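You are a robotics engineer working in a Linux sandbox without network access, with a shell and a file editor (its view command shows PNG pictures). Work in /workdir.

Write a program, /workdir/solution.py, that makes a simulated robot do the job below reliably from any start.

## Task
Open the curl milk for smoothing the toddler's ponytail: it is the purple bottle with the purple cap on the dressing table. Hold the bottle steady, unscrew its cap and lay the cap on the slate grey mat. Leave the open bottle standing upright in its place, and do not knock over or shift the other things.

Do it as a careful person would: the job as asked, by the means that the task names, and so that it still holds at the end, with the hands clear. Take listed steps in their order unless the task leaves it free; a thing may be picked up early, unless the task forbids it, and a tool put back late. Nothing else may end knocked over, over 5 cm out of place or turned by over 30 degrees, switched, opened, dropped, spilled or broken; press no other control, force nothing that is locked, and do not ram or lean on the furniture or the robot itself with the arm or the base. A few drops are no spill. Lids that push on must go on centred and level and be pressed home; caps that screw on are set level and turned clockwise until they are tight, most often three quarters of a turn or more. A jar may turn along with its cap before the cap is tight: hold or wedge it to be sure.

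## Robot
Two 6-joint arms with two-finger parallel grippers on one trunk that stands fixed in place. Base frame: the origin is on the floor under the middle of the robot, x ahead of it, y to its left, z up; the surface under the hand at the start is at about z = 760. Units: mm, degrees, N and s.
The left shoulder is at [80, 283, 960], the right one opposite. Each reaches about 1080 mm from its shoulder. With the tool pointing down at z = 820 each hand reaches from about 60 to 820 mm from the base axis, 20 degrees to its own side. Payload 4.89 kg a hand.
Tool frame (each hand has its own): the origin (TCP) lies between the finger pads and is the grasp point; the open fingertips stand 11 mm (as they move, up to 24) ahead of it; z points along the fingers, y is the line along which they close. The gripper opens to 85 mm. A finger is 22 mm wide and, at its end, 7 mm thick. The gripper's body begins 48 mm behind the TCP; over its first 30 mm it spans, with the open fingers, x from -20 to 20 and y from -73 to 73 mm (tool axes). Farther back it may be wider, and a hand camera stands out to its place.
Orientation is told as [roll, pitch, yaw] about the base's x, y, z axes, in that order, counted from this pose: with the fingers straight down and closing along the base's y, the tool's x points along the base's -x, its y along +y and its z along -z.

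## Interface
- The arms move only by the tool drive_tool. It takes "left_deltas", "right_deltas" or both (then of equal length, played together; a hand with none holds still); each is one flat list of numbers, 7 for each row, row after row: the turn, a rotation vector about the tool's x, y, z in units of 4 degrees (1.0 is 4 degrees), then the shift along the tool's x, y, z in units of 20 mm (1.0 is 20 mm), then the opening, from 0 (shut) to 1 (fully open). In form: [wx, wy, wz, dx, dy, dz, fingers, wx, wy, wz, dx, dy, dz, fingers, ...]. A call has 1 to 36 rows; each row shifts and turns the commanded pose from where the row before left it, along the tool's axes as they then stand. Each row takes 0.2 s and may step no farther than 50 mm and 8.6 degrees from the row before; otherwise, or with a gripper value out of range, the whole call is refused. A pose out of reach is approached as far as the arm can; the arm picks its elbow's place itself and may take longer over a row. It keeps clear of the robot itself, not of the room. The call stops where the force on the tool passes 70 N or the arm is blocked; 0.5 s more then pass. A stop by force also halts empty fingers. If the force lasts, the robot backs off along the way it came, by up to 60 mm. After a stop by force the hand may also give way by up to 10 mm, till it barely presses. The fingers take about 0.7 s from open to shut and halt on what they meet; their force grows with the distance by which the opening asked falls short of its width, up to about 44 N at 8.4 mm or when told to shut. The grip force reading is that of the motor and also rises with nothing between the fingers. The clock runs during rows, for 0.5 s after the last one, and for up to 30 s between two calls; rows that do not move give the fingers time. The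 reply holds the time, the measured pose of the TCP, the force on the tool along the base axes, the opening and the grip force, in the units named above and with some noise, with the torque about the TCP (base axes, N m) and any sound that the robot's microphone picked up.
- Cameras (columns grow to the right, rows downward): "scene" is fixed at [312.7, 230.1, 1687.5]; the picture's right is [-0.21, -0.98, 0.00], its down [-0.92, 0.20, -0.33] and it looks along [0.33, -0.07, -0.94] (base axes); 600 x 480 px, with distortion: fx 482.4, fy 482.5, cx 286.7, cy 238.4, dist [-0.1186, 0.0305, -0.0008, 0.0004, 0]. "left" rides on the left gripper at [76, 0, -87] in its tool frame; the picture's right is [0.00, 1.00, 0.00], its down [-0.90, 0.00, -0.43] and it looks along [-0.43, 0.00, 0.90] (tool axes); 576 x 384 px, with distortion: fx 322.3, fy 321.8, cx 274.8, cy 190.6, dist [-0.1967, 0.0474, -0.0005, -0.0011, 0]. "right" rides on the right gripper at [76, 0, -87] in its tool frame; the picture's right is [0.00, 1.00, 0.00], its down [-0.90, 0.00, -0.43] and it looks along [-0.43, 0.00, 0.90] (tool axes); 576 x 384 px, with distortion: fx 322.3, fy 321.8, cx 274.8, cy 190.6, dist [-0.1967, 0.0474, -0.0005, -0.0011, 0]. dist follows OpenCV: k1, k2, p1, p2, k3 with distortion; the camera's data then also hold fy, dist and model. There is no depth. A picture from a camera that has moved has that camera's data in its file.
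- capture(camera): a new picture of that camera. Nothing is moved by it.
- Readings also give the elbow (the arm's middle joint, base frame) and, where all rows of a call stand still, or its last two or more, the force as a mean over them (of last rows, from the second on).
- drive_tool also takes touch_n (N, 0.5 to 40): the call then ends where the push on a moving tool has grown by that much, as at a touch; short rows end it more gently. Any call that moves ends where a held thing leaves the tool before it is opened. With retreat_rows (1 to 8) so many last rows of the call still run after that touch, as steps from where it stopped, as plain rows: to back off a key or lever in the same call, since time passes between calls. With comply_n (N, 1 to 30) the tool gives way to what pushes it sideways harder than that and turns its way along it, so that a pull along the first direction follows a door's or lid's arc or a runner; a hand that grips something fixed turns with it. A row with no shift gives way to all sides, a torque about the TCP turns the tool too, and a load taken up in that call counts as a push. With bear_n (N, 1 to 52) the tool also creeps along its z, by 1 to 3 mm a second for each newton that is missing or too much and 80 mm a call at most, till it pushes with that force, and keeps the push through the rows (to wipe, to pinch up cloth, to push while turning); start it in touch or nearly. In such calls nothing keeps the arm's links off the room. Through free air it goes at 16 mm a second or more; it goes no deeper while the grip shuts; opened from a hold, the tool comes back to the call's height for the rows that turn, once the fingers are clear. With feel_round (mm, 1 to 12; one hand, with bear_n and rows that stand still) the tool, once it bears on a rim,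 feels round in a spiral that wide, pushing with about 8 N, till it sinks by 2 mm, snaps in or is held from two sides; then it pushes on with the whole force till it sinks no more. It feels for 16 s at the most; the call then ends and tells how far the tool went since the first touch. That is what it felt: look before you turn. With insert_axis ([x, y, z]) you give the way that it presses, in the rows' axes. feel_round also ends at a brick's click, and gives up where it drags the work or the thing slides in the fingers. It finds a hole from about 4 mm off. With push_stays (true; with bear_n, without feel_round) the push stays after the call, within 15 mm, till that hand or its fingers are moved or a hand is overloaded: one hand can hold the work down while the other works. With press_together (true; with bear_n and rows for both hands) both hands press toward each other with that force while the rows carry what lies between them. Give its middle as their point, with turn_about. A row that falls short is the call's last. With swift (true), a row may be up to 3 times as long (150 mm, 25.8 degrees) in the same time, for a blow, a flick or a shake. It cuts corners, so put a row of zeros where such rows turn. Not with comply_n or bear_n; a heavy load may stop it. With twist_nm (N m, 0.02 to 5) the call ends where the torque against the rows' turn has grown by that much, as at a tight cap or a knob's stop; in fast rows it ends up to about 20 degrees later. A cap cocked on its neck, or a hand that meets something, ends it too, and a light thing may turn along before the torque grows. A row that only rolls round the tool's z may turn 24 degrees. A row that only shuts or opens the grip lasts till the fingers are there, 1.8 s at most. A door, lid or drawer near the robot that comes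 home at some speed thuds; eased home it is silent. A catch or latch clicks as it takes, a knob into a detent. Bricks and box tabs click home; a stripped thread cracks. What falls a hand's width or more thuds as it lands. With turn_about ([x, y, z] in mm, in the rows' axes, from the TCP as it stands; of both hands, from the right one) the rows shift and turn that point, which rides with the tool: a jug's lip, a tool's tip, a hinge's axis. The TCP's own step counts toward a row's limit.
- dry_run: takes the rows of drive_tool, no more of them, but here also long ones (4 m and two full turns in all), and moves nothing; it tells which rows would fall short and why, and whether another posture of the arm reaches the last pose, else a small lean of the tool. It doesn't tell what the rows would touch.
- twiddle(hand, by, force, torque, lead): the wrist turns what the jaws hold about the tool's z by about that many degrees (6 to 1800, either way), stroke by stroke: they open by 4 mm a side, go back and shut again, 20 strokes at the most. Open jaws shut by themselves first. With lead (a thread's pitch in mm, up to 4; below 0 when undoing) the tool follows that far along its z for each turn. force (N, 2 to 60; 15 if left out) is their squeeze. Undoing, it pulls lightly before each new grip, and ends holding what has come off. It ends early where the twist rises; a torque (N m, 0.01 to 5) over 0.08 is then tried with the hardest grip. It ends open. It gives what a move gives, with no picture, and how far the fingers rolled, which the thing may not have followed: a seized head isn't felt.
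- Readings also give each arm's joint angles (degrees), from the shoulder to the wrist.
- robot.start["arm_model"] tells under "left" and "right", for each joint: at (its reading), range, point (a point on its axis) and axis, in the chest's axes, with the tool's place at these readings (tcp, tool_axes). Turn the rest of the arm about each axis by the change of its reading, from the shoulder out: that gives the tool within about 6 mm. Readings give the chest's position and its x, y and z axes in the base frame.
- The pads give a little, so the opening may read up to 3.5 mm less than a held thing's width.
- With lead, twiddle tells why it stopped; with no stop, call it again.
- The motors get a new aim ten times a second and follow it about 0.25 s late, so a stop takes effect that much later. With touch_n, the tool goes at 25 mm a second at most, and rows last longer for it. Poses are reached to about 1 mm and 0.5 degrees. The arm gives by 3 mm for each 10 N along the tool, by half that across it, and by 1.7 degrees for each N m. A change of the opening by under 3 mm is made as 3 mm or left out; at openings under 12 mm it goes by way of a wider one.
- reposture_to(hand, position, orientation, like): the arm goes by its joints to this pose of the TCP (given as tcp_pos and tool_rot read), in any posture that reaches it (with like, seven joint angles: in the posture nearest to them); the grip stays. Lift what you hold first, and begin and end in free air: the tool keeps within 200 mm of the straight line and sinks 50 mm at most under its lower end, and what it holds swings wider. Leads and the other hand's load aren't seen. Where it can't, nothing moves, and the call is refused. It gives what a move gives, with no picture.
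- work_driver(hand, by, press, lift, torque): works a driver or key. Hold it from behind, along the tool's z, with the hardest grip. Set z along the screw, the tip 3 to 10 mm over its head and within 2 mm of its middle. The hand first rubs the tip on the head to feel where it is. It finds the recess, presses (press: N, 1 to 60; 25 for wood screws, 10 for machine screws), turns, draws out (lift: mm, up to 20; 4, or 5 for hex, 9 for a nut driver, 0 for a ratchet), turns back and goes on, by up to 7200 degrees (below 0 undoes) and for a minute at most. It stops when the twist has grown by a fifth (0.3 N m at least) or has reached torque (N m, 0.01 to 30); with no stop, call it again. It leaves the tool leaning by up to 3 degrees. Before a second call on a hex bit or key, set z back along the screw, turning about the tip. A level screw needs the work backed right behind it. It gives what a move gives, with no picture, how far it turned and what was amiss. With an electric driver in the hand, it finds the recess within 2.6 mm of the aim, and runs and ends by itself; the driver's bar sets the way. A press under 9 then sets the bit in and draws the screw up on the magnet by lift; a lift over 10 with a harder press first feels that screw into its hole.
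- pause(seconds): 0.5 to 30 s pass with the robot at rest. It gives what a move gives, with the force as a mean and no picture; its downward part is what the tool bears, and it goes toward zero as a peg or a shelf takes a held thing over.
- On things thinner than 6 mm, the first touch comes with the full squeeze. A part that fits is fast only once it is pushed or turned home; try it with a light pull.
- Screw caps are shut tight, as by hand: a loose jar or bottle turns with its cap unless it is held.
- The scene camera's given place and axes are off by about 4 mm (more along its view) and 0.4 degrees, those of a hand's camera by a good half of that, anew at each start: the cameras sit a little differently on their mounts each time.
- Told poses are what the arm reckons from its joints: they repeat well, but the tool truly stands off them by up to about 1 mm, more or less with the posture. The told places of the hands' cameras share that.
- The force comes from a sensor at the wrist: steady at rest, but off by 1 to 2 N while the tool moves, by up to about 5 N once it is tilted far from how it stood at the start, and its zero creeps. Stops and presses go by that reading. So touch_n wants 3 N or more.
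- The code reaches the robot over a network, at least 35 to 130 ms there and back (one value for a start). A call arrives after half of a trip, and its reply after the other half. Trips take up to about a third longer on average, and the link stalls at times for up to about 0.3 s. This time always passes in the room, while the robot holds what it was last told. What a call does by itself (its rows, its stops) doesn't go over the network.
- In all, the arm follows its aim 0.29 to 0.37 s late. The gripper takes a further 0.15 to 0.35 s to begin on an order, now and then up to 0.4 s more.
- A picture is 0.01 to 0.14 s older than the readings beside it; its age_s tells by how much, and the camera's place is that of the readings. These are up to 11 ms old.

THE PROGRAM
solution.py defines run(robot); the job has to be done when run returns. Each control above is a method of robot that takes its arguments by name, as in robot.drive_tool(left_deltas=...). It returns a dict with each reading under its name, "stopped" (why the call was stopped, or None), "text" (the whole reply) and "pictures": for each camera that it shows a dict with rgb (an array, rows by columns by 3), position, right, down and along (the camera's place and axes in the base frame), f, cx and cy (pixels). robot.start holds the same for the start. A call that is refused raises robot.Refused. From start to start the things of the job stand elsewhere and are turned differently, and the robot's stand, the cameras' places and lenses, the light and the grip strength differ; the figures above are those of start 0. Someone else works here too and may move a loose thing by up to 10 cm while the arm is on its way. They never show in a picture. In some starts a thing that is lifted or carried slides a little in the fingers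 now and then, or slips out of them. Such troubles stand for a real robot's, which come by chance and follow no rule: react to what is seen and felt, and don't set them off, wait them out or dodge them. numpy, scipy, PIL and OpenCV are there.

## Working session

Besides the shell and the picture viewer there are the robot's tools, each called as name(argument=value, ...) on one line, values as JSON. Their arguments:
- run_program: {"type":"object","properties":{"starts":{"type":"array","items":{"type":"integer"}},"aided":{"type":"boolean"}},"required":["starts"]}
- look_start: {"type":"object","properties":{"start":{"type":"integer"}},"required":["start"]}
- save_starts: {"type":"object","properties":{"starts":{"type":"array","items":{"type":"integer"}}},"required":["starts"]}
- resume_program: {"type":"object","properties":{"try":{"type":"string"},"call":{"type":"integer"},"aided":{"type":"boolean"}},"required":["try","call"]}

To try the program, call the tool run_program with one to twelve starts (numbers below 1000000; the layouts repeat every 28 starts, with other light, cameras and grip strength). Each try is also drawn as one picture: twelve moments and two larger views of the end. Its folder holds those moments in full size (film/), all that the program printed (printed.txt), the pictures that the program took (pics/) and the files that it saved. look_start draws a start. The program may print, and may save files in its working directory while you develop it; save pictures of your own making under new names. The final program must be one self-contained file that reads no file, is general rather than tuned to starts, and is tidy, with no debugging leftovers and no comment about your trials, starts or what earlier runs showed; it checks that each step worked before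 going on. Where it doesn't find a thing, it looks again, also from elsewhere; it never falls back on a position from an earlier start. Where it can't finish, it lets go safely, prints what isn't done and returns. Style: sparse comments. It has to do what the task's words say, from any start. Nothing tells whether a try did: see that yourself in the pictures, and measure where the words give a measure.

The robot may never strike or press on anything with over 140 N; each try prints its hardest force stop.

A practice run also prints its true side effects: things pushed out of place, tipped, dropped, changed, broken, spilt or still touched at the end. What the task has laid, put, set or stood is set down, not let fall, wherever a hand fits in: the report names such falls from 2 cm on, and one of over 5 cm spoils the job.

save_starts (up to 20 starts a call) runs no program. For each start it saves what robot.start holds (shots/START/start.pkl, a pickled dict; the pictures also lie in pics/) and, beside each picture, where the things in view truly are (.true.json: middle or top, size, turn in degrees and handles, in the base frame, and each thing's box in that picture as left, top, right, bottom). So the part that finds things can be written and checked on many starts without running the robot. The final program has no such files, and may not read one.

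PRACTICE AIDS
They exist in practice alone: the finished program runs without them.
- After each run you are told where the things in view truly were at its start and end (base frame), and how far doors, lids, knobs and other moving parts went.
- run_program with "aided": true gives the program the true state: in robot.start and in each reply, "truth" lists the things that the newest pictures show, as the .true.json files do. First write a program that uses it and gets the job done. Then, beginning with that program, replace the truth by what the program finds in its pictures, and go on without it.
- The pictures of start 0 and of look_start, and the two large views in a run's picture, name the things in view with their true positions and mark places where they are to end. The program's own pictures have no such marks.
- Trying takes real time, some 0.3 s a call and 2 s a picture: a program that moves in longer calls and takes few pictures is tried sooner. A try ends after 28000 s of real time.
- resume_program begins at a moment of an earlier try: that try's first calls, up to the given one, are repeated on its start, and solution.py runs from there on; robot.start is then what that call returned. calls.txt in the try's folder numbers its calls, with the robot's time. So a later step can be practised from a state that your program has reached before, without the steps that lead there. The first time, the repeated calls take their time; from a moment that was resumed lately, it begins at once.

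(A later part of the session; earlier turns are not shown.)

```bash
cd /workdir && for d in runs/012_*; do echo "== $d"; cat $d/printed.txt; done; sed -n 340,582p solution.py
```

```text
== runs/012_start196
== runs/012_start197
== runs/012_start198
== runs/012_start199
== runs/012_start200
== runs/012_start201
== runs/012_start202
        return np.array([abs(height - points[:, 2]) < 7, (height > TABLE - 15) & (height < points[:, 2] - 25)], int)


def point_cloud(views, ignored):
    """Points on the things that one camera saw, but for what lies in the hull of the ignored points."""
    frames = [Stereo(view, ignored) for view in views]
    for frame in frames:
        frame.sweep(sorted(frames, key=lambda other: np.linalg.norm(other.eye - frame.eye))[1:6])
    points = np.vstack([frame.points() for frame in frames])
    confirmed, seen_through = sum(frame.verdict(points) for frame in frames)
    return points[(confirmed >= 3) & (confirmed > seen_through)]


class Room:
    """Distance to whatever stands up from the table. What lies beyond the ground seen counts as a wall."""

    CELL = 5

    def __init__(self, points, shoulders):
        grid = floor_grid(self.CELL)
        self.origin = at_height(grid[0, 0], TABLE)
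        cells = np.round((points - self.origin) / self.CELL).astype(int)
        inside = ((cells[:, :2] >= 0) & (cells[:, :2] < grid.shape[:2])).all(1)
        levels = np.arange(95, dtype=np.float32)
        count = np.zeros(grid.shape[:2] + levels.shape, np.float32)
        np.add.at(count, tuple(cells[inside & (points[:, 2] > TABLE + 18)].T), 1)
        near, around = (ndimage.uniform_filter(count, size) * size ** 3 for size in (3, 7))
        solid = (count > 0) & (near > 12) & (around > 20)
        # Plain tops show only their rims, so the hollows are filled.
        top = ndimage.grey_closing(np.where(solid, levels, -1).max(2),
                                   footprint=cv2.getStructuringElement(cv2.MORPH_ELLIPSE, (13, 13)))

        known = np.vstack([points[:, :2]] + [shoulder[:2] + 480 * RING for shoulder in shoulders])
        hull = cv2.convexHull(np.round((known - self.origin[:2]) / self.CELL).astype(np.int32)[:, ::-1].copy())
        top[cv2.fillConvexPoly(np.zeros(top.shape, np.uint8), hull, 1) == 0] = levels[-1]

        squared = np.full_like(count, np.inf)
        for level in np.unique(top[top >= 0]):
            aside = cv2.distanceTransform((top < level).astype(np.uint8), cv2.DIST_L2, cv2.DIST_MASK_PRECISE)
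            np.minimum(squared, aside[..., None] ** 2 + np.maximum(levels - level, 0) ** 2, out=squared)
        self.field = self.CELL * np.sqrt(squared)

    def distance(self, points):
        cells = np.moveaxis((points - self.origin) / self.CELL, -1, 0)
        return ndimage.map_coordinates(self.field, cells, order=1, mode="nearest")


# Planning

def hand_balls(opening):
    """Balls (x, y, z, radius) in the tool's frame that cover the gripper and its camera."""
    half, tip = opening / 2, fingertip(opening)
    quarter = [(6, half + 3.5, tip - back, 6) for back in (6, 17, 29)]
    quarter += [(7, half + 13, tip - 47, 14), (7, 50 + half / 5, tip - 64, 15), (7, 50 + half / 5, -75, 15)]
    balls = [(i * x, j * y, z, r) for x, y, z, r in quarter for i, j in product((-1, 1), repeat=2)]
    balls += [(0, y, -70, 22) for y in (-28, 0, 28)] + [(81, 0, -98, 21), (55, 0, -108, 14)]
    return np.array(balls, float)


def bottle_balls(xy):
    return np.array([[*xy, z, BOTTLE_RADIUS] for z in np.arange(TABLE + 20, CAP_TOP - 10, 20)])


class Arm:
    """Closed-form model of an arm in the posture that it starts in."""

    # From the upper arm to the flange. The links that the wrist's sensor cannot feel are drawn oversize.
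    COUNTS, RADII = (8, 4, 14, 6, 5, 7), (90, 105, 70, 68, 54, 42)

    def __init__(self, model, chest):
        joints = np.array(model["point"]) + chest
        axis = np.array(model["axis"][1])
        self.base = joints[0]
        self.offset = (joints - self.base) @ axis
        flat = joints - np.outer(self.offset, axis)
        self.upper, self.fore = np.linalg.norm(flat[3] - flat[1]), np.linalg.norm(flat[4] - flat[3])
        to_tcp = np.array(model["tcp"]) + chest - joints[5]
        self.hand = to_tcp @ model["tool_axes"][2]
        self.wrist = np.sqrt(to_tcp @ to_tcp - self.hand ** 2)

    def balls(self, poses, opening, spare=1.0):
        """Balls that cover the arm at each pose of a path, or None if its joints have too little to spare."""
        p, R = np.array([pose.p for pose in poses]), np.array([pose.R for pose in poses])
        x, y, z = np.moveaxis(R, 2, 0)
        wrist3 = p - self.hand * z
        dx, dy, _ = (wrist3 - self.base).T
        pan = np.arctan2(dy, dx) - np.arcsin(np.clip(self.offset[5] / np.hypot(dx, dy), -1, 1))
        side = np.column_stack([-np.sin(pan), np.cos(pan), np.zeros_like(pan)])
        link = np.cross(z, side)
        bend = np.linalg.norm(link, axis=1, keepdims=True)
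        link /= np.maximum(bend, 1e-9)
        roll = np.degrees(np.arctan2((y * link).sum(1), -(x * link).sum(1)))
        wrist2 = wrist3 - self.wrist * link
        chord = wrist2 - self.offset[5] * side - self.base
        span = np.linalg.norm(chord, axis=1, keepdims=True)
        slack = min((self.upper + self.fore - span.max()) / 12, (np.hypot(dx, dy).min() - 180) / 40,
                    (bend.min() - 0.175) / 0.065, (175 - abs(np.unwrap(roll, period=360)).max()) / 7)
        if slack < spare:
            return None
        along = np.minimum((span ** 2 + self.upper ** 2 - self.fore ** 2) / (2 * span), self.upper)
        elbow = self.base + (along * chord + np.sqrt(self.upper ** 2 - along ** 2) * np.cross(chord, side)) / span
        wrist1 = self.base + chord + self.offset[4] * side
        outward = -np.sign(self.offset[5]) * side
        shoulder, knuckle = self.base + self.offset[1] * side, elbow + self.offset[1] * side
        links = [(shoulder, knuckle), (knuckle, elbow), (elbow + self.offset[3] * side, wrist1),
                 (wrist1 + 20 * outward, wrist2), (wrist2 - 20 * link, wrist3), (wrist3 - 20 * z, p - 105 * z)]
        hand = hand_balls(opening)
        centres = [np.linspace(a, b, count, axis=1) for (a, b), count in zip(links, self.COUNTS)]
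        centres.append(p[:, None] + hand[:, :3] @ R.transpose(0, 2, 1))
        radii = np.concatenate([np.repeat(self.RADII, self.COUNTS), hand[:, 3]])
        return np.dstack([np.concatenate(centres, 1), np.tile(radii, (len(p), 1))])

    def aloft(self, pose):
        """The pose at travel height, drawn toward the shoulder as far as the reach demands."""
        high = Pose(at_height(pose.p[:2], max(pose.p[2], TRAVEL_HEIGHT)), pose.R)
        inward = at_height(self.base[:2] - pose.p[:2], 0)
        for share in np.arange(0, 0.3, 0.02):
            if self.balls([shifted(high, share * inward)], OPEN) is not None:
                return shifted(high, share * inward)
        return high

    def rate(self, poses, opening, room, others, spare=1.0):
        """A soft minimum of the gaps that the arm's parts keep along a path, and the narrowest gap."""
        balls = self.balls(poses, opening, spare)
        if balls is None:
            return -np.inf, -np.inf
        centres, radii = balls[..., :3], balls[0, :, 3]
        gaps = (cdist(centres.reshape(-1, 3), others[:, :3]) - others[:, 3]).min(1).reshape(len(poses), -1)
        if room:
            gaps = np.minimum(gaps, room.distance(centres))
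        # Only the pads, the smallest balls, may come down to the table.
        gaps = np.minimum(gaps, np.where(radii > radii.min(), centres[..., 2] - TABLE - 8, np.inf)).min(0) - radii
        return -8 * np.log(np.exp(-gaps / 8).sum() + np.exp(-5)), gaps.min()

    def choose(self, choices, stations, opening, room, others):
        """The best of (cost, choice) pairs, going by the room left along stations(*choice)."""
        best = NO_PLAN
        for cost, choice in sorted(choices, key=lambda pair: pair[0]):
            way = stations(*choice)
            if self.rate(way, opening, room, others)[0] - cost > best.score:
                score, gap = self.rate(through([self.aloft(way[0])] + way, 15), opening, room, others)
                if gap > 0 and score - cost > best.score:
                    best = Plan(score - cost, gap, choice)
        return best

    def rest(self):
        return Pose(at_height(self.base[:2] * [1, 0.85] + [320, 0], SURVEY_HEIGHT), TOOL_DOWN)


def plan_hold(arm, bottle, room, others):
    choices = [(0.3 * abs(pitch - 30) + 0.2 * abs(height - 95), (bottle, heading, pitch, height))
               for heading, pitch, height in product(range(0, 360, 5), (25, 30, 33), (85, 95, 105))]
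    return arm.choose(choices, hold_stations, BOTTLE_OPENING, room, others)


def plan_unscrew(arm, bottle, lean, room, others):
    choices = [(0.1 * abs(lean), (bottle, yaw, lean)) for yaw in range(0, 360, 10)]
    return arm.choose(choices, unscrew_stations, CAP_OPENING, room, others)


def plan_lay(arm, spots, lean, room, others):
    """Where and how to lay the cap, preferring the near part of the mat."""
    away = np.linalg.norm(spots, axis=1)
    choices = [(0.3 * extra, (spot, yaw, lean))
               for spot, extra in zip(spots, away - away.min()) for yaw in range(0, 360, 15)]
    return arm.choose(choices, lay_stations, CAP_OPENING, room, others)


def plan_pick(arm, cap, lean, room, others):
    choices = [(0.1 * abs(lean), (cap, yaw, lean)) for yaw in range(0, 360, 10)]
    return arm.choose(choices, lay_stations, PICK_OPENING, room, others)


def joint_score(*plans):
    return -np.logaddexp.reduce([-plan.score / 8 for plan in plans])


# Acting

class Hand:
    """One arm of the robot with its gripper."""

    def __init__(self, body, name):
        self.body, self.name = body, name
        self.arm = Arm(body.state["arm_model"][name], np.array(body.state["chest position"]))
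        self.aim = self.pose()
        self.opening = OPEN
        self.way_out = None

    def reading(self, key):
        return np.array(self.body.state[f"{self.name}_{key}"], float)

    def pose(self):
        return Pose(self.reading("tcp_pos"), turn("xyz", self.reading("tool_rot")) @ TOOL_DOWN)

    def balls(self):
        return self.arm.balls([self.aim], self.reading("grip_width"), spare=-np.inf)[0]

    def rows(self, poses):
        rows = []
        for a, b in zip([self.aim] + poses, poses):
            spin = Rotation.from_matrix(a.R.T @ b.R).as_rotvec(degrees=True)
            rows += [*spin / 4, *(b.p - a.p) @ a.R / 20, self.opening / OPEN]
        return [float(value) for value in rows]

    def follow(self, poses):
        self.body.move({self: poses})

    def go(self, pose, step=20.0):
        self.follow(line(self.aim, pose, step))

    def feel(self, pose, step, force):
        """Move toward pose; tells whether something stopped the hand."""
        return self.body.drive({self: line(self.aim, pose, step)}, touch_n=force) is not None

    def approach(self, pose, what):
        if self.feel(pose, 5, 6):
            raise Setback(f"the {self.name} hand was stopped on its way to {what}")

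    def grip(self, opening):
        self.opening = opening
        self.follow([self.aim] * 3)

    def holds(self, widths):
        return self.opening == 0 and widths[0] < self.reading("grip_width") < widths[1]

    def confirm(self, widths, what):
        if not self.holds(widths):
            raise Setback(f"{what} is not in the {self.name} hand")

    def off_centre(self, push):
        """How far a gripped thing stands off the middle of the jaws, judged by its push on them."""
        closing = self.aim.R[:, 1]
        return closing[:2] * np.clip(0.3 * push @ closing, -2, 2)

    def back_out(self):
        """Let go of what is not carried and leave it the way that the hand came."""
        if self.way_out is not None:
            if self.opening == 0:
                width = self.reading("grip_width")
                for opening in (width + 7, 1.55 * width + 2):
                    self.grip(min(opening, OPEN))
            self.go(Pose(self.way_out, self.aim.R), 8)
```

View /workdir/runs/012_start196/film.png

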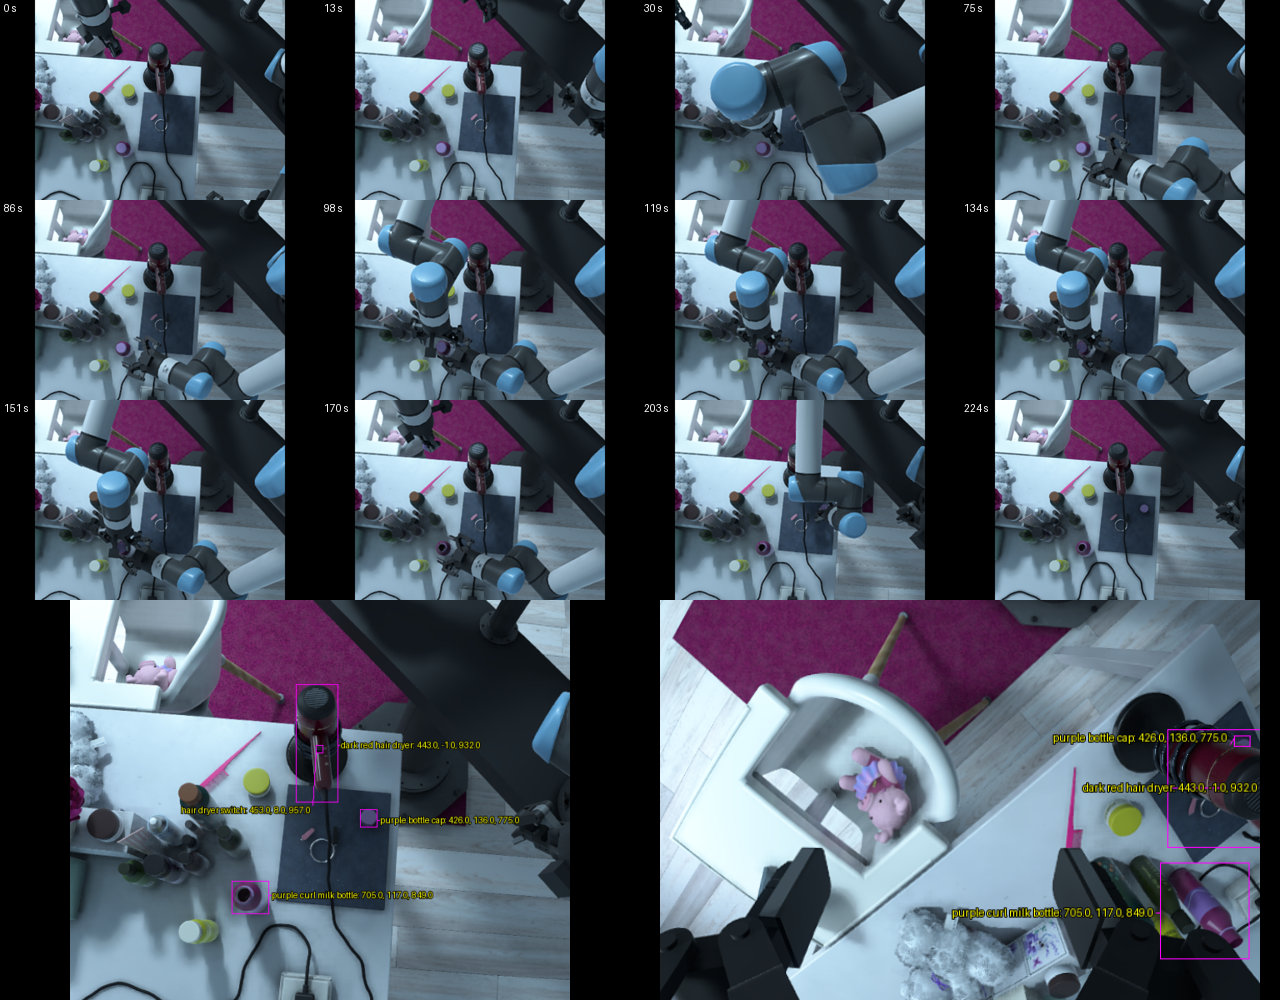

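run_program(starts=[203,204,205,206,207,208,209])

```text
start 203: the program ran to its end; ended at 231 s after 111 calls; force stops 0; side effects: none; picture: runs/013_start203/film.png
truly, at the start (base frame, mm): purple curl milk bottle middle [745.0, 162.0, 849.0], turned -29.0 degrees; slate grey heat mat top [509.0, 141.0, 765.0], turned -45.0 degrees; hair dryer switch middle [488.0, 43.0, 957.0], slid to -0.0 (shut 0.0, open 24.0); dark red hair dryer middle [478.0, 34.0, 932.0], turned 55.0 degrees; purple bottle cap middle [745.0, 162.0, 931.0], turned -29.0 degrees; brown bottle cap middle [707.0, -35.0, 953.0], turned -15.0 degrees; black bottle cap middle [702.0, 46.0, 917.0], turned -80.0 degrees; spiral dryer stand middle [452.0, -2.0, 839.0], turned -45.0 degrees; slate grey heat mat middle [548.0, 170.0, 762.0], turned -45.0 degrees; black hair slide middle [535.0, 155.0, 767.0], turned 50.0 degrees; silver bangle middle [575.0, 162.0, 767.0], turned -45.0 degrees; yellow jar lid middle [589.0, -28.0, 791.0], turned -15.0 degrees; hair dryer plug middle [785.0, 361.0, 808.0], turned -45.0 degrees; pine green shampoo bottle middle [707.0, -35.0, 861.0], turned -15.0 degrees; rose hair slide middle [576.0, 118.0, 767.0], turned 3.0 degrees; yellow-lidded pomade jar middle [589.0, -28.0, 777.0], turned -15.0 degrees
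truly, at the end (base frame, mm): purple curl milk bottle middle [744.0, 161.0, 849.0], turned -29.0 degrees; slate grey heat mat top [509.0, 141.0, 765.0], turned -45.0 degrees; hair dryer switch middle [488.0, 43.0, 957.0], slid to -0.0 (shut 0.0, open 24.0); dark red hair dryer middle [478.0, 34.0, 932.0], turned 55.0 degrees; purple bottle cap middle [456.0, 168.0, 775.0], turned 124.0 degrees
truly, parts that move: hair dryer switch slides from 0 (shut) to 24 (open) mm: -0 at the start, -0 to -0 on the way, -0 at the end; spray can button slides from 0 (shut) to 3 (open) mm: -0 at the start, -0 to -0 on the way, -0 at the end; rose hair slide tongue turns from 0 (shut) to 45 (open) degrees: -0 at the start, -0 to -0 on the way, -0 at the end

start 204: the program ran to its end; ended at 229 s after 111 calls; force stops 0; side effects: none; picture: runs/013_start204/film.png
truly, at the start (base frame, mm): purple curl milk bottle middle [716.0, 91.0, 849.0], turned -174.0 degrees; slate grey heat mat top [474.0, 106.0, 765.0], turned -45.0 degrees; brown bottle cap middle [671.0, -70.0, 953.0], turned -15.0 degrees; hair dryer switch middle [453.0, 8.0, 957.0], slid to -0.0 (shut 0.0, open 24.0); dark red hair dryer middle [443.0, -1.0, 932.0], turned 55.0 degrees; black bottle cap middle [667.0, 11.0, 917.0], turned -80.0 degrees; pine green shampoo bottle middle [671.0, -70.0, 861.0], turned -15.0 degrees; spray can button middle [752.0, -87.0, 908.0], slid to -0.0 (shut 0.0, open 3.0); yellow jar lid middle [554.0, -64.0, 791.0], turned -15.0 degrees; grey balm cap middle [709.0, -61.0, 839.0], turned -15.0 degrees; black bottle cap middle [748.0, -4.0, 889.0], turned 105.0 degrees; purple bottle cap middle [716.0, 91.0, 931.0], turned -174.0 degrees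; dark olive lotion bottle middle [667.0, 11.0, 844.0], turned -80.0 degrees; yellow-lidded pomade jar middle [554.0, -64.0, 777.0], turned -15.0 degrees; black bottle cap middle [793.0, -22.0, 909.0], turned -115.0 degrees; spiral dryer stand middle [416.0, -37.0, 839.0], turned -45.0 degrees
truly, at the end (base frame, mm): purple curl milk bottle middle [713.0, 89.0, 849.0], turned -173.0 degrees; slate grey heat mat top [474.0, 106.0, 765.0], turned -45.0 degrees; dark red hair dryer middle [443.0, -1.0, 932.0], turned 55.0 degrees; hair dryer switch middle [453.0, 8.0, 957.0], slid to -0.0 (shut 0.0, open 24.0); purple bottle cap middle [425.0, 135.0, 775.0], turned -70.0 degrees
truly, parts that move: hair dryer switch slides from 0 (shut) to 24 (open) mm: -0 at the start, -0 to -0 on the way, -0 at the end; spray can button slides from 0 (shut) to 3 (open) mm: -0 at the start, -0 to -0 on the way, -0 at the end

start 205: the program ran to its end; ended at 226 s after 111 calls; force stops 0; side effects: none; picture: runs/013_start205/film.png
truly, at the start (base frame, mm): purple curl milk bottle middle [747.0, 93.0, 849.0], turned -131.0 degrees; slate grey heat mat top [509.0, 71.0, 765.0], turned -45.0 degrees; brown bottle cap middle [707.0, -105.0, 953.0], turned -15.0 degrees; spray can button middle [787.0, -122.0, 908.0], slid to -0.0 (shut 0.0, open 3.0); hair dryer switch middle [488.0, -27.0, 957.0], slid to -0.0 (shut 0.0, open 24.0); black bottle cap middle [702.0, -24.0, 917.0], turned -80.0 degrees; dark red hair dryer middle [478.0, -36.0, 932.0], turned 55.0 degrees; pine green shampoo bottle middle [707.0, -105.0, 861.0], turned -15.0 degrees; pink silk peony middle [905.0, -254.0, 937.0], turned -18.0 degrees; grey balm cap middle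 [745.0, -96.0, 839.0], turned -15.0 degrees; purple bottle cap middle [747.0, 93.0, 931.0], turned -131.0 degrees; black bottle cap middle [783.0, -40.0, 889.0], turned 105.0 degrees; brown jar lid middle [864.0, -183.0, 897.0], turned -15.0 degrees; black bottle cap middle [829.0, -58.0, 909.0], turned -115.0 degrees; white cream jar middle [864.0, -183.0, 884.0], turned -15.0 degrees; yellow jar lid middle [589.0, -99.0, 791.0], turned -15.0 degrees
truly, at the end (base frame, mm): purple curl milk bottle middle [746.0, 92.0, 849.0], turned -131.0 degrees; slate grey heat mat top [509.0, 71.0, 765.0], turned -45.0 degrees; dark red hair dryer middle [478.0, -36.0, 932.0], turned 55.0 degrees; hair dryer switch middle [488.0, -27.0, 957.0], slid to -0.0 (shut 0.0, open 24.0)
truly, parts that move: spray can button slides from 0 (shut) to 3 (open) mm: -0 at the start, -0 to -0 on the way, -0 at the end; hair dryer switch slides from 0 (shut) to 24 (open) mm: -0 at the start, -0 to -0 on the way, -0 at the end; rose hair slide tongue turns from 0 (shut) to 45 (open) degrees: -0 at the start, -0 to -0 on the way, -0 at the end

start 206: the program ran to its end; ended at 227 s after 111 calls; force stops 0; side effects: none; picture: runs/013_start206/film.png
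truly, at the start (base frame, mm): purple curl milk bottle middle [715.0, 105.0, 849.0], turned 124.0 degrees; slate grey heat mat top [474.0, 106.0, 765.0], turned -45.0 degrees; brown bottle cap middle [671.0, -70.0, 953.0], turned -15.0 degrees; hair dryer switch middle [453.0, 8.0, 957.0], slid to -0.0 (shut 0.0, open 24.0); dark red hair dryer middle [443.0, -1.0, 932.0], turned 55.0 degrees; black bottle cap middle [667.0, 11.0, 917.0], turned -80.0 degrees; spray can button middle [752.0, -87.0, 908.0], slid to -0.0 (shut 0.0, open 3.0); pine green shampoo bottle middle [671.0, -70.0, 861.0], turned -15.0 degrees; black bottle cap middle [748.0, -4.0, 889.0], turned 105.0 degrees; purple bottle cap middle [715.0, 105.0, 931.0], turned 124.0 degrees; yellow jar lid middle [554.0, -64.0, 791.0], turned -15.0 degrees; black bottle cap middle [793.0, -23.0, 909.0], turned -115.0 degrees; pink silk peony middle [870.0, -219.0, 937.0], turned -18.0 degrees; dark olive lotion bottle middle [667.0, 11.0, 844.0], turned -80.0 degrees; yellow-lidded pomade jar middle [554.0, -64.0, 777.0], turned -15.0 degrees; brown jar lid middle [828.0, -147.0, 897.0], turned -15.0 degrees
truly, at the end (base frame, mm): purple curl milk bottle middle [716.0, 104.0, 849.0], turned 125.0 degrees; slate grey heat mat top [474.0, 106.0, 765.0], turned -45.0 degrees; dark red hair dryer middle [443.0, -1.0, 932.0], turned 55.0 degrees; hair dryer switch middle [453.0, 8.0, 957.0], slid to -0.0 (shut 0.0, open 24.0); purple bottle cap middle [427.0, 137.0, 775.0], turned -107.0 degrees; brown bottle cap middle [671.0, -70.0, 953.0], turned -15.0 degrees
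truly, parts that move: hair dryer switch slides from 0 (shut) to 24 (open) mm: -0 at the start, -0 to -0 on the way, -0 at the end; spray can button slides from 0 (shut) to 3 (open) mm: -0 at the start, -0 to -0 on the way, -0 at the end; rose hair slide tongue turns from 0 (shut) to 45 (open) degrees: -0 at the start, -0 to -0 on the way, -0 at the end

start 207: the program ran to its end; ended at 214 s after 109 calls; force stops 0; side effects: none; picture: runs/013_start207/film.png
truly, at the start (base frame, mm): purple curl milk bottle middle [686.0, -143.0, 849.0], turned -55.0 degrees; slate grey heat mat top [509.0, 141.0, 765.0], turned -45.0 degrees; hair dryer switch middle [488.0, 43.0, 957.0], slid to -0.0 (shut 0.0, open 24.0); dark red hair dryer middle [478.0, 34.0, 932.0], turned 55.0 degrees; purple bottle cap middle [686.0, -143.0, 931.0], turned -55.0 degrees; black bottle cap middle [702.0, 46.0, 917.0], turned -80.0 degrees; tablet power button middle [804.0, -578.0, 951.0], slid to -0.0 (shut 0.0, open 1.0); brown bottle cap middle [707.0, -35.0, 953.0], turned -15.0 degrees; pink silk peony middle [905.0, -184.0, 937.0], turned -18.0 degrees; black hair slide middle [535.0, 155.0, 767.0], turned 50.0 degrees; silver bangle middle [575.0, 162.0, 767.0], turned -45.0 degrees; slate grey heat mat middle [548.0, 170.0, 762.0], turned -45.0 degrees; rose hair slide middle [576.0, 118.0, 767.0], turned 3.0 degrees; dark olive lotion bottle middle [702.0, 46.0, 844.0], turned -80.0 degrees; black bottle cap middle [783.0, 31.0, 889.0], turned 105.0 degrees; white bottle cap middle [849.0, 141.0, 913.0], turned -45.0 degrees
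truly, at the end (base frame, mm): purple curl milk bottle middle [685.0, -144.0, 849.0], turned -53.0 degrees; slate grey heat mat top [509.0, 141.0, 765.0], turned -45.0 degrees; hair dryer switch middle [488.0, 43.0, 957.0], slid to -0.0 (shut 0.0, open 24.0); dark red hair dryer middle [478.0, 34.0, 932.0], turned 55.0 degrees; purple bottle cap middle [455.0, 166.0, 775.0], turned -29.0 degrees
truly, parts that move: hair dryer switch slides from 0 (shut) to 24 (open) mm: -0 at the start, -0 to -0 on the way, -0 at the end; tablet power button slides from 0 (shut) to 1 (open) mm: -0 at the start, -0 to -0 on the way, -0 at the end; spray can button slides from 0 (shut) to 3 (open) mm: -0 at the start, -0 to -0 on the way, -0 at the end; left little drawer slides from 0 (shut) to 52 (open) mm: 0 at the start, 0 to 0 on the way, 0 at the end

start 208: the program ran to its end; ended at 227 s after 111 calls; force stops 0; side effects: none; picture: runs/013_start208/film.png
truly, at the start (base frame, mm): purple curl milk bottle middle [735.0, 146.0, 849.0], turned -35.0 degrees; slate grey heat mat top [474.0, 106.0, 765.0], turned -45.0 degrees; brown bottle cap middle [671.0, -70.0, 953.0], turned -15.0 degrees; hair dryer switch middle [453.0, 8.0, 957.0], slid to -0.0 (shut 0.0, open 24.0); dark red hair dryer middle [443.0, -1.0, 932.0], turned 55.0 degrees; black bottle cap middle [667.0, 11.0, 917.0], turned -80.0 degrees; purple bottle cap middle [735.0, 146.0, 931.0], turned -35.0 degrees; hair dryer plug middle [750.0, 325.0, 808.0], turned -45.0 degrees; spray can button middle [752.0, -87.0, 908.0], slid to -0.0 (shut 0.0, open 3.0); pine green shampoo bottle middle [671.0, -70.0, 861.0], turned -15.0 degrees; black bottle cap middle [748.0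, -4.0, 889.0], turned 105.0 degrees; grey balm cap middle [709.0, -61.0, 839.0], turned -15.0 degrees; yellow jar lid middle [554.0, -64.0, 791.0], turned -15.0 degrees; black bottle cap middle [793.0, -23.0, 909.0], turned -115.0 degrees; dark olive lotion bottle middle [667.0, 11.0, 844.0], turned -80.0 degrees; yellow-lidded pomade jar middle [554.0, -64.0, 777.0], turned -15.0 degrees
truly, at the end (base frame, mm): purple curl milk bottle middle [737.0, 146.0, 849.0], turned -31.0 degrees; slate grey heat mat top [474.0, 106.0, 765.0], turned -45.0 degrees; dark red hair dryer middle [443.0, -1.0, 932.0], turned 55.0 degrees; hair dryer switch middle [453.0, 8.0, 957.0], slid to -0.0 (shut 0.0, open 24.0); purple bottle cap middle [428.0, 116.0, 775.0], turned 147.0 degrees
truly, parts that move: hair dryer switch slides from 0 (shut) to 24 (open) mm: -0 at the start, -0 to -0 on the way, -0 at the end; spray can button slides from 0 (shut) to 3 (open) mm: -0 at the start, -0 to -0 on the way, -0 at the end

start 209: the program ran to its end; ended at 226 s after 109 calls; force stops 0; side effects: none; picture: runs/013_start209/film.png
truly, at the start (base frame, mm): purple curl milk bottle middle [718.0, -151.0, 849.0], turned 131.0 degrees; slate grey heat mat top [509.0, 142.0, 765.0], turned -45.0 degrees; hair dryer switch middle [488.0, 43.0, 957.0], slid to -0.0 (shut 0.0, open 24.0); dark red hair dryer middle [478.0, 35.0, 932.0], turned 55.0 degrees; black bottle cap middle [702.0, 47.0, 917.0], turned -80.0 degrees; brown bottle cap middle [707.0, -34.0, 953.0], turned -15.0 degrees; purple bottle cap middle [718.0, -151.0, 931.0], turned 131.0 degrees; black hair slide middle [535.0, 156.0, 767.0], turned 50.0 degrees; silver bangle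 middle [575.0, 162.0, 767.0], turned -45.0 degrees; dark olive lotion bottle middle [702.0, 47.0, 844.0], turned -80.0 degrees; slate grey heat mat middle [548.0, 171.0, 762.0], turned -45.0 degrees; rose hair slide middle [576.0, 118.0, 767.0], turned 3.0 degrees; black bottle cap middle [783.0, 31.0, 889.0], turned 105.0 degrees; white bottle cap middle [848.0, 142.0, 913.0], turned -45.0 degrees; spiral dryer stand middle [452.0, -2.0, 839.0], turned -45.0 degrees; pine green shampoo bottle middle [707.0, -34.0, 861.0], turned -15.0 degrees
truly, at the end (base frame, mm): purple curl milk bottle middle [719.0, -150.0, 849.0], turned 131.0 degrees; slate grey heat mat top [509.0, 142.0, 765.0], turned -45.0 degrees; hair dryer switch middle [488.0, 43.0, 957.0], slid to -0.0 (shut 0.0, open 24.0); purple bottle cap middle [448.0, 172.0, 775.0], turned 109.0 degrees; dark red hair dryer middle [478.0, 35.0, 932.0], turned 55.0 degrees
truly, parts that move: hair dryer switch slides from 0 (shut) to 24 (open) mm: -0 at the start, -0 to -0 on the way, -0 at the end; spray can button slides from 0 (shut) to 3 (open) mm: -0 at the start, -0 to -0 on the way, -0 at the end; left little drawer slides from 0 (shut) to 52 (open) mm: 0 at the start, 0 to 0 on the way, 0 at the end; rose hair slide tongue turns from 0 (shut) to 45 (open) degrees: -0 at the start, -0 to -0 on the way, -0 at the end
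```

```bash
cd /workdir && for d in runs/013_*; do echo "== $d"; cat $d/printed.txt; done; ls runs/013_start205/pics | tail -8
```

```text
== runs/013_start203
== runs/013_start204
== runs/013_start205
== runs/013_start206
== runs/013_start207
== runs/013_start208
== runs/013_start209
114_left.json
114_left.png
118_right.json
118_right.png
129_right.json
129_right.png
130_right.json
130_right.png
```

View /workdir/runs/013_start205/film.png

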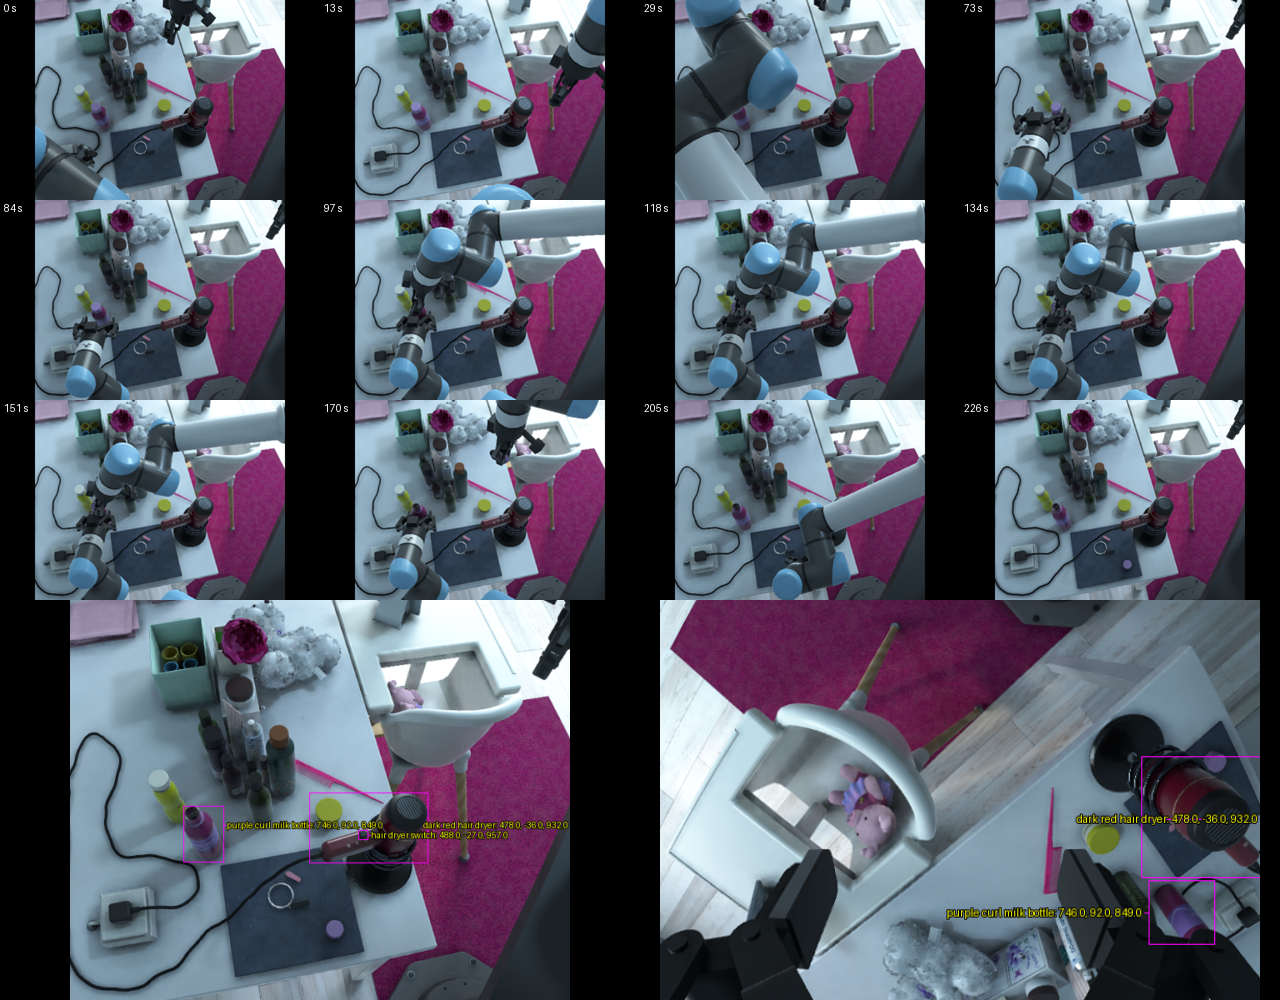

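run_program(starts=[210,211,212,213,214,215,216])

```text
start 210: the program ran to its end; ended at 213 s after 109 calls; force stops 0; side effects: none; picture: runs/014_start210/film.png
truly, at the start (base frame, mm): purple curl milk bottle middle [607.0, -194.0, 849.0], turned 162.0 degrees; slate grey heat mat top [474.0, 106.0, 765.0], turned -45.0 degrees; hair dryer switch middle [453.0, 8.0, 957.0], slid to -0.0 (shut 0.0, open 24.0); dark red hair dryer middle [443.0, -1.0, 932.0], turned 55.0 degrees; purple bottle cap middle [607.0, -194.0, 931.0], turned 162.0 degrees; black bottle cap middle [667.0, 11.0, 917.0], turned -80.0 degrees; brown bottle cap middle [671.0, -70.0, 953.0], turned -15.0 degrees; spiral dryer stand middle [416.0, -37.0, 839.0], turned -45.0 degrees; dark olive lotion bottle middle [667.0, 11.0, 844.0], turned -80.0 degrees; black bottle cap middle [748.0, -4.0, 889.0], turned 105.0 degrees; pine green shampoo bottle middle [671.0, -70.0, 861.0], turned -15.0 degrees; black hair slide middle [499.0, 120.0, 767.0], turned 50.0 degrees; yellow jar lid middle [554.0, -64.0, 791.0], turned -15.0 degrees; rose hair slide middle [540.0, 83.0, 767.0], turned 3.0 degrees; silver bangle middle [539.0, 127.0, 767.0], turned -45.0 degrees; spray can button middle [752.0, -87.0, 908.0], slid to -0.0 (shut 0.0, open 3.0)
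truly, at the end (base frame, mm): purple curl milk bottle middle [606.0, -192.0, 849.0], turned 163.0 degrees; slate grey heat mat top [474.0, 106.0, 765.0], turned -45.0 degrees; dark red hair dryer middle [443.0, -1.0, 932.0], turned 55.0 degrees; hair dryer switch middle [453.0, 8.0, 957.0], slid to -0.0 (shut 0.0, open 24.0); purple bottle cap middle [424.0, 120.0, 775.0], turned 153.0 degrees
truly, parts that move: hair dryer switch slides from 0 (shut) to 24 (open) mm: -0 at the start, -0 to -0 on the way, -0 at the end; spray can button slides from 0 (shut) to 3 (open) mm: -0 at the start, -0 to -0 on the way, -0 at the end; left little drawer slides from 0 (shut) to 52 (open) mm: 0 at the start, 0 to 0 on the way, 0 at the end

start 211: the program ran to its end; ended at 223 s after 111 calls; force stops 0; side effects: none; picture: runs/014_start211/film.png
truly, at the start (base frame, mm): purple curl milk bottle middle [706.0, 132.0, 849.0], turned 17.0 degrees; slate grey heat mat top [474.0, 106.0, 765.0], turned -45.0 degrees; brown bottle cap middle [671.0, -70.0, 953.0], turned -15.0 degrees; hair dryer switch middle [453.0, 8.0, 957.0], slid to -0.0 (shut 0.0, open 24.0); dark red hair dryer middle [443.0, -1.0, 932.0], turned 55.0 degrees; black bottle cap middle [667.0, 11.0, 917.0], turned -80.0 degrees; purple bottle cap middle [706.0, 132.0, 931.0], turned 17.0 degrees; spray can button middle [752.0, -87.0, 908.0], slid to -0.0 (shut 0.0, open 3.0); pine green shampoo bottle middle [671.0, -70.0, 861.0], turned -15.0 degrees; yellow jar lid middle [554.0, -64.0, 791.0], turned -15.0 degrees; grey balm cap middle [709.0, -61.0, 839.0], turned -15.0 degrees; black bottle cap middle [748.0, -4.0, 889.0], turned 105.0 degrees; hair dryer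 plug middle [750.0, 325.0, 808.0], turned -45.0 degrees; black bottle cap middle [793.0, -23.0, 909.0], turned -115.0 degrees; yellow-lidded pomade jar middle [554.0, -64.0, 777.0], turned -15.0 degrees; dark olive lotion bottle middle [667.0, 11.0, 844.0], turned -80.0 degrees
truly, at the end (base frame, mm): purple curl milk bottle middle [706.0, 130.0, 849.0], turned 16.0 degrees; slate grey heat mat top [474.0, 106.0, 765.0], turned -45.0 degrees; dark red hair dryer middle [443.0, -1.0, 932.0], turned 55.0 degrees; hair dryer switch middle [453.0, 8.0, 957.0], slid to -0.0 (shut 0.0, open 24.0); purple bottle cap middle [424.0, 135.0, 775.0], turned 134.0 degrees
truly, parts that move: hair dryer switch slides from 0 (shut) to 24 (open) mm: -0 at the start, -0 to -0 on the way, -0 at the end; spray can button slides from 0 (shut) to 3 (open) mm: -0 at the start, -0 to -0 on the way, -0 at the end; rose hair slide tongue turns from 0 (shut) to 45 (open) degrees: -0 at the start, -0 to -0 on the way, -0 at the end

start 212: the program ran to its end; ended at 218 s after 109 calls; force stops 0; side effects: none; picture: runs/014_start212/film.png
truly, at the start (base frame, mm): purple curl milk bottle middle [683.0, -153.0, 849.0], turned 62.0 degrees; slate grey heat mat top [509.0, 141.0, 765.0], turned -45.0 degrees; hair dryer switch middle [488.0, 43.0, 957.0], slid to -0.0 (shut 0.0, open 24.0); dark red hair dryer middle [478.0, 34.0, 932.0], turned 55.0 degrees; purple bottle cap middle [683.0, -153.0, 931.0], turned 62.0 degrees; black bottle cap middle [702.0, 46.0, 917.0], turned -80.0 degrees; brown bottle cap middle [707.0, -35.0, 953.0], turned -15.0 degrees; black bottle cap middle [783.0, 31.0, 889.0], turned 105.0 degrees; dark olive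 lotion bottle middle [702.0, 46.0, 844.0], turned -80.0 degrees; black hair slide middle [535.0, 155.0, 767.0], turned 50.0 degrees; white bottle cap middle [849.0, 141.0, 913.0], turned -45.0 degrees; rose hair slide middle [576.0, 118.0, 767.0], turned 3.0 degrees; pine green shampoo bottle middle [707.0, -35.0, 861.0], turned -15.0 degrees; silver bangle middle [575.0, 162.0, 767.0], turned -45.0 degrees; slate grey heat mat middle [548.0, 170.0, 762.0], turned -45.0 degrees; spiral dryer stand middle [452.0, -2.0, 839.0], turned -45.0 degrees
truly, at the end (base frame, mm): purple curl milk bottle middle [683.0, -151.0, 849.0], turned 62.0 degrees; slate grey heat mat top [509.0, 141.0, 765.0], turned -45.0 degrees; hair dryer switch middle [488.0, 43.0, 957.0], slid to -0.0 (shut 0.0, open 24.0); dark red hair dryer middle [478.0, 34.0, 932.0], turned 55.0 degrees; purple bottle cap middle [453.0, 166.0, 775.0], turned 71.0 degrees
truly, parts that move: hair dryer switch slides from 0 (shut) to 24 (open) mm: -0 at the start, -0 to -0 on the way, -0 at the end; spray can button slides from 0 (shut) to 3 (open) mm: -0 at the start, -0 to -0 on the way, -0 at the end; left little drawer slides from 0 (shut) to 52 (open) mm: 0 at the start, 0 to 0 on the way, 0 at the end

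start 213: the program ran to its end; ended at 220 s after 109 calls; force stops 0; side effects: none; picture: runs/014_start213/film.png
truly, at the start (base frame, mm): purple curl milk bottle middle [763.0, -131.0, 849.0], turned -148.0 degrees; slate grey heat mat top [509.0, 141.0, 765.0], turned -45.0 degrees; hair dryer switch middle [488.0, 43.0, 957.0], slid to -0.0 (shut 0.0, open 24.0); dark red hair dryer middle [478.0, 34.0, 932.0], turned 55.0 degrees; black bottle cap middle [702.0, 46.0, 917.0], turned -80.0 degrees; brown bottle cap middle [707.0, -35.0, 953.0], turned -15.0 degrees; dark olive lotion bottle middle [702.0, 46.0, 844.0], turned -80.0 degrees; black hair slide middle [535.0, 155.0, 767.0], turned 50.0 degrees; black bottle cap middle [783.0, 31.0, 889.0], turned 105.0 degrees; rose hair slide middle [576.0, 118.0, 767.0], turned 3.0 degrees; silver bangle middle [575.0, 162.0, 767.0], turned -45.0 degrees; slate grey heat mat middle [548.0, 170.0, 762.0], turned -45.0 degrees; purple bottle cap middle [763.0, -131.0, 931.0], turned -148.0 degrees; pine green shampoo bottle middle [707.0, -35.0, 861.0], turned -15.0 degrees; spiral dryer stand middle [452.0, -2.0, 839.0], turned -45.0 degrees; white bottle cap middle [849.0, 141.0, 913.0], turned -45.0 degrees
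truly, at the end (base frame, mm): purple curl milk bottle middle [763.0, -131.0, 849.0], turned -148.0 degrees; slate grey heat mat top [509.0, 141.0, 765.0], turned -45.0 degrees; hair dryer switch middle [488.0, 43.0, 957.0], slid to -0.0 (shut 0.0, open 24.0); dark red hair dryer middle [478.0, 34.0, 932.0], turned 55.0 degrees; purple bottle cap middle [455.0, 167.0, 775.0], turned 179.0 degrees
truly, parts that move: hair dryer switch slides from 0 (shut) to 24 (open) mm: -0 at the start, -0 to -0 on the way, -0 at the end; spray can button slides from 0 (shut) to 3 (open) mm: -0 at the start, -0 to -0 on the way, -0 at the end; left little drawer slides from 0 (shut) to 52 (open) mm: 0 at the start, 0 to 0 on the way, 0 at the end; black hair slide tongue turns from 0 (shut) to 45 (open) degrees: -0 at the start, -0 to -0 on the way, -0 at the end

start 214: the program ran to its end; ended at 461 s after 257 calls; force stops 0; side effects: none; picture: runs/014_start214/film.png
truly, at the start (base frame, mm): purple curl milk bottle middle [727.0, 83.0, 849.0], turned -48.0 degrees; slate grey heat mat top [474.0, 106.0, 765.0], turned -45.0 degrees; brown bottle cap middle [671.0, -70.0, 953.0], turned -15.0 degrees; hair dryer switch middle [453.0, 8.0, 957.0], slid to -0.0 (shut 0.0, open 24.0); dark red hair dryer middle [443.0, -1.0, 932.0], turned 55.0 degrees; black bottle cap middle [667.0, 11.0, 917.0], turned -80.0 degrees; spray can button middle [752.0, -87.0, 908.0], slid to -0.0 (shut 0.0, open 3.0); pine green shampoo bottle middle [671.0, -70.0, 861.0], turned -15.0 degrees; yellow jar lid middle [554.0, -64.0, 791.0], turned -15.0 degrees; grey balm cap middle [709.0, -61.0, 839.0], turned -15.0 degrees; black bottle cap middle [748.0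, -4.0, 889.0], turned 105.0 degrees; yellow-lidded pomade jar middle [554.0, -64.0, 777.0], turned -15.0 degrees; black bottle cap middle [793.0, -23.0, 909.0], turned -115.0 degrees; purple bottle cap middle [727.0, 83.0, 931.0], turned -48.0 degrees; dark olive lotion bottle middle [667.0, 11.0, 844.0], turned -80.0 degrees; pink silk peony middle [870.0, -219.0, 937.0], turned -18.0 degrees
truly, at the end (base frame, mm): purple curl milk bottle middle [726.0, 82.0, 849.0], turned -47.0 degrees; slate grey heat mat top [474.0, 106.0, 765.0], turned -45.0 degrees; dark red hair dryer middle [443.0, -1.0, 932.0], turned 55.0 degrees; hair dryer switch middle [453.0, 8.0, 957.0], slid to -0.0 (shut 0.0, open 24.0); purple bottle cap middle [426.0, 119.0, 775.0], turned 72.0 degrees
truly, parts that move: hair dryer switch slides from 0 (shut) to 24 (open) mm: -0 at the start, -0 to -0 on the way, -0 at the end; spray can button slides from 0 (shut) to 3 (open) mm: -0 at the start, -0 to -0 on the way, -0 at the end
Setback: the right hand was stopped on its way to the cap.
Setback: the right hand was stopped on its way to the cap.

start 215: the program ran to its end; ended at 215 s after 109 calls; force stops 0; side effects: none; picture: runs/014_start215/film.png
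truly, at the start (base frame, mm): purple curl milk bottle middle [581.0, -170.0, 849.0], turned -162.0 degrees; slate grey heat mat top [474.0, 106.0, 765.0], turned -45.0 degrees; purple bottle cap middle [581.0, -170.0, 931.0], turned -162.0 degrees; hair dryer switch middle [453.0, 8.0, 957.0], slid to -0.0 (shut 0.0, open 24.0); black bottle cap middle [667.0, 11.0, 917.0], turned -80.0 degrees; brown bottle cap middle [671.0, -70.0, 953.0], turned -15.0 degrees; dark red hair dryer middle [443.0, -1.0, 932.0], turned 55.0 degrees; white bottle cap middle [813.0, 106.0, 913.0], turned -45.0 degrees; black bottle cap middle [748.0, -4.0, 889.0], turned 105.0 degrees; spray can button middle [752.0, -87.0, 908.0], slid to -0.0 (shut 0.0, open 3.0); silver bangle middle [539.0, 127.0, 767.0], turned -45.0 degrees; pink silk peony middle [870.0, -219.0, 937.0], turned -18.0 degrees; dark olive lotion bottle middle [667.0, 11.0, 844.0], turned -80.0 degrees; pine green shampoo bottle middle [671.0, -70.0, 861.0], turned -15.0 degrees; black hair slide middle [499.0, 120.0, 767.0], turned 50.0 degrees; slate grey heat mat middle [513.0, 135.0, 762.0], turned -45.0 degrees
truly, at the end (base frame, mm): purple curl milk bottle middle [579.0, -170.0, 849.0], turned -160.0 degrees; slate grey heat mat top [474.0, 106.0, 765.0], turned -45.0 degrees; dark red hair dryer middle [443.0, -1.0, 932.0], turned 55.0 degrees; hair dryer switch middle [453.0, 8.0, 957.0], slid to -0.0 (shut 0.0, open 24.0); purple bottle cap middle [424.0, 122.0, 775.0], turned -170.0 degrees
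truly, parts that move: hair dryer switch slides from 0 (shut) to 24 (open) mm: -0 at the start, -0 to -0 on the way, -0 at the end; spray can button slides from 0 (shut) to 3 (open) mm: -0 at the start, -0 to -0 on the way, -0 at the end

start 216: the program ran to its end; ended at 232 s after 111 calls; force stops 0; side effects: none; picture: runs/014_start216/film.png
truly, at the start (base frame, mm): purple curl milk bottle middle [701.0, 112.0, 849.0], turned -79.0 degrees; slate grey heat mat top [474.0, 106.0, 765.0], turned -45.0 degrees; brown bottle cap middle [671.0, -70.0, 953.0], turned -15.0 degrees; hair dryer switch middle [453.0, 8.0, 957.0], slid to -0.0 (shut 0.0, open 24.0); dark red hair dryer middle [443.0, -1.0, 932.0], turned 55.0 degrees; black bottle cap middle [667.0, 11.0, 917.0], turned -80.0 degrees; purple bottle cap middle [701.0, 112.0, 931.0], turned -79.0 degrees; spray can button middle [752.0, -87.0, 908.0], slid to -0.0 (shut 0.0, open 3.0); pine green shampoo bottle middle [671.0, -70.0, 861.0], turned -15.0 degrees; black bottle cap middle [748.0, -4.0, 889.0], turned 105.0 degrees; grey balm cap middle [709.0, -61.0, 839.0], turned -15.0 degrees; yellow jar lid middle [554.0, -64.0, 791.0], turned -15.0 degrees; black bottle cap middle [793.0, -23.0, 909.0], turned -115.0 degrees; dark olive lotion bottle middle [667.0, 11.0, 844.0], turned -80.0 degrees; yellow-lidded pomade jar middle [554.0, -64.0, 777.0], turned -15.0 degrees; pink silk peony middle [870.0, -219.0, 937.0], turned -18.0 degrees
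truly, at the end (base frame, mm): purple curl milk bottle middle [700.0, 111.0, 849.0], turned -81.0 degrees; slate grey heat mat top [474.0, 106.0, 765.0], turned -45.0 degrees; dark red hair dryer middle [443.0, -1.0, 932.0], turned 55.0 degrees; hair dryer switch middle [453.0, 8.0, 957.0], slid to -0.0 (shut 0.0, open 24.0); purple bottle cap middle [425.0, 133.0, 775.0], turned 38.0 degrees
truly, parts that move: hair dryer switch slides from 0 (shut) to 24 (open) mm: -0 at the start, -0 to -0 on the way, -0 at the end; spray can button slides from 0 (shut) to 3 (open) mm: -0 at the start, -0 to -0 on the way, -0 at the end; rose hair slide tongue turns from 0 (shut) to 45 (open) degrees: -0 at the start, -0 to -0 on the way, -0 at the end
```

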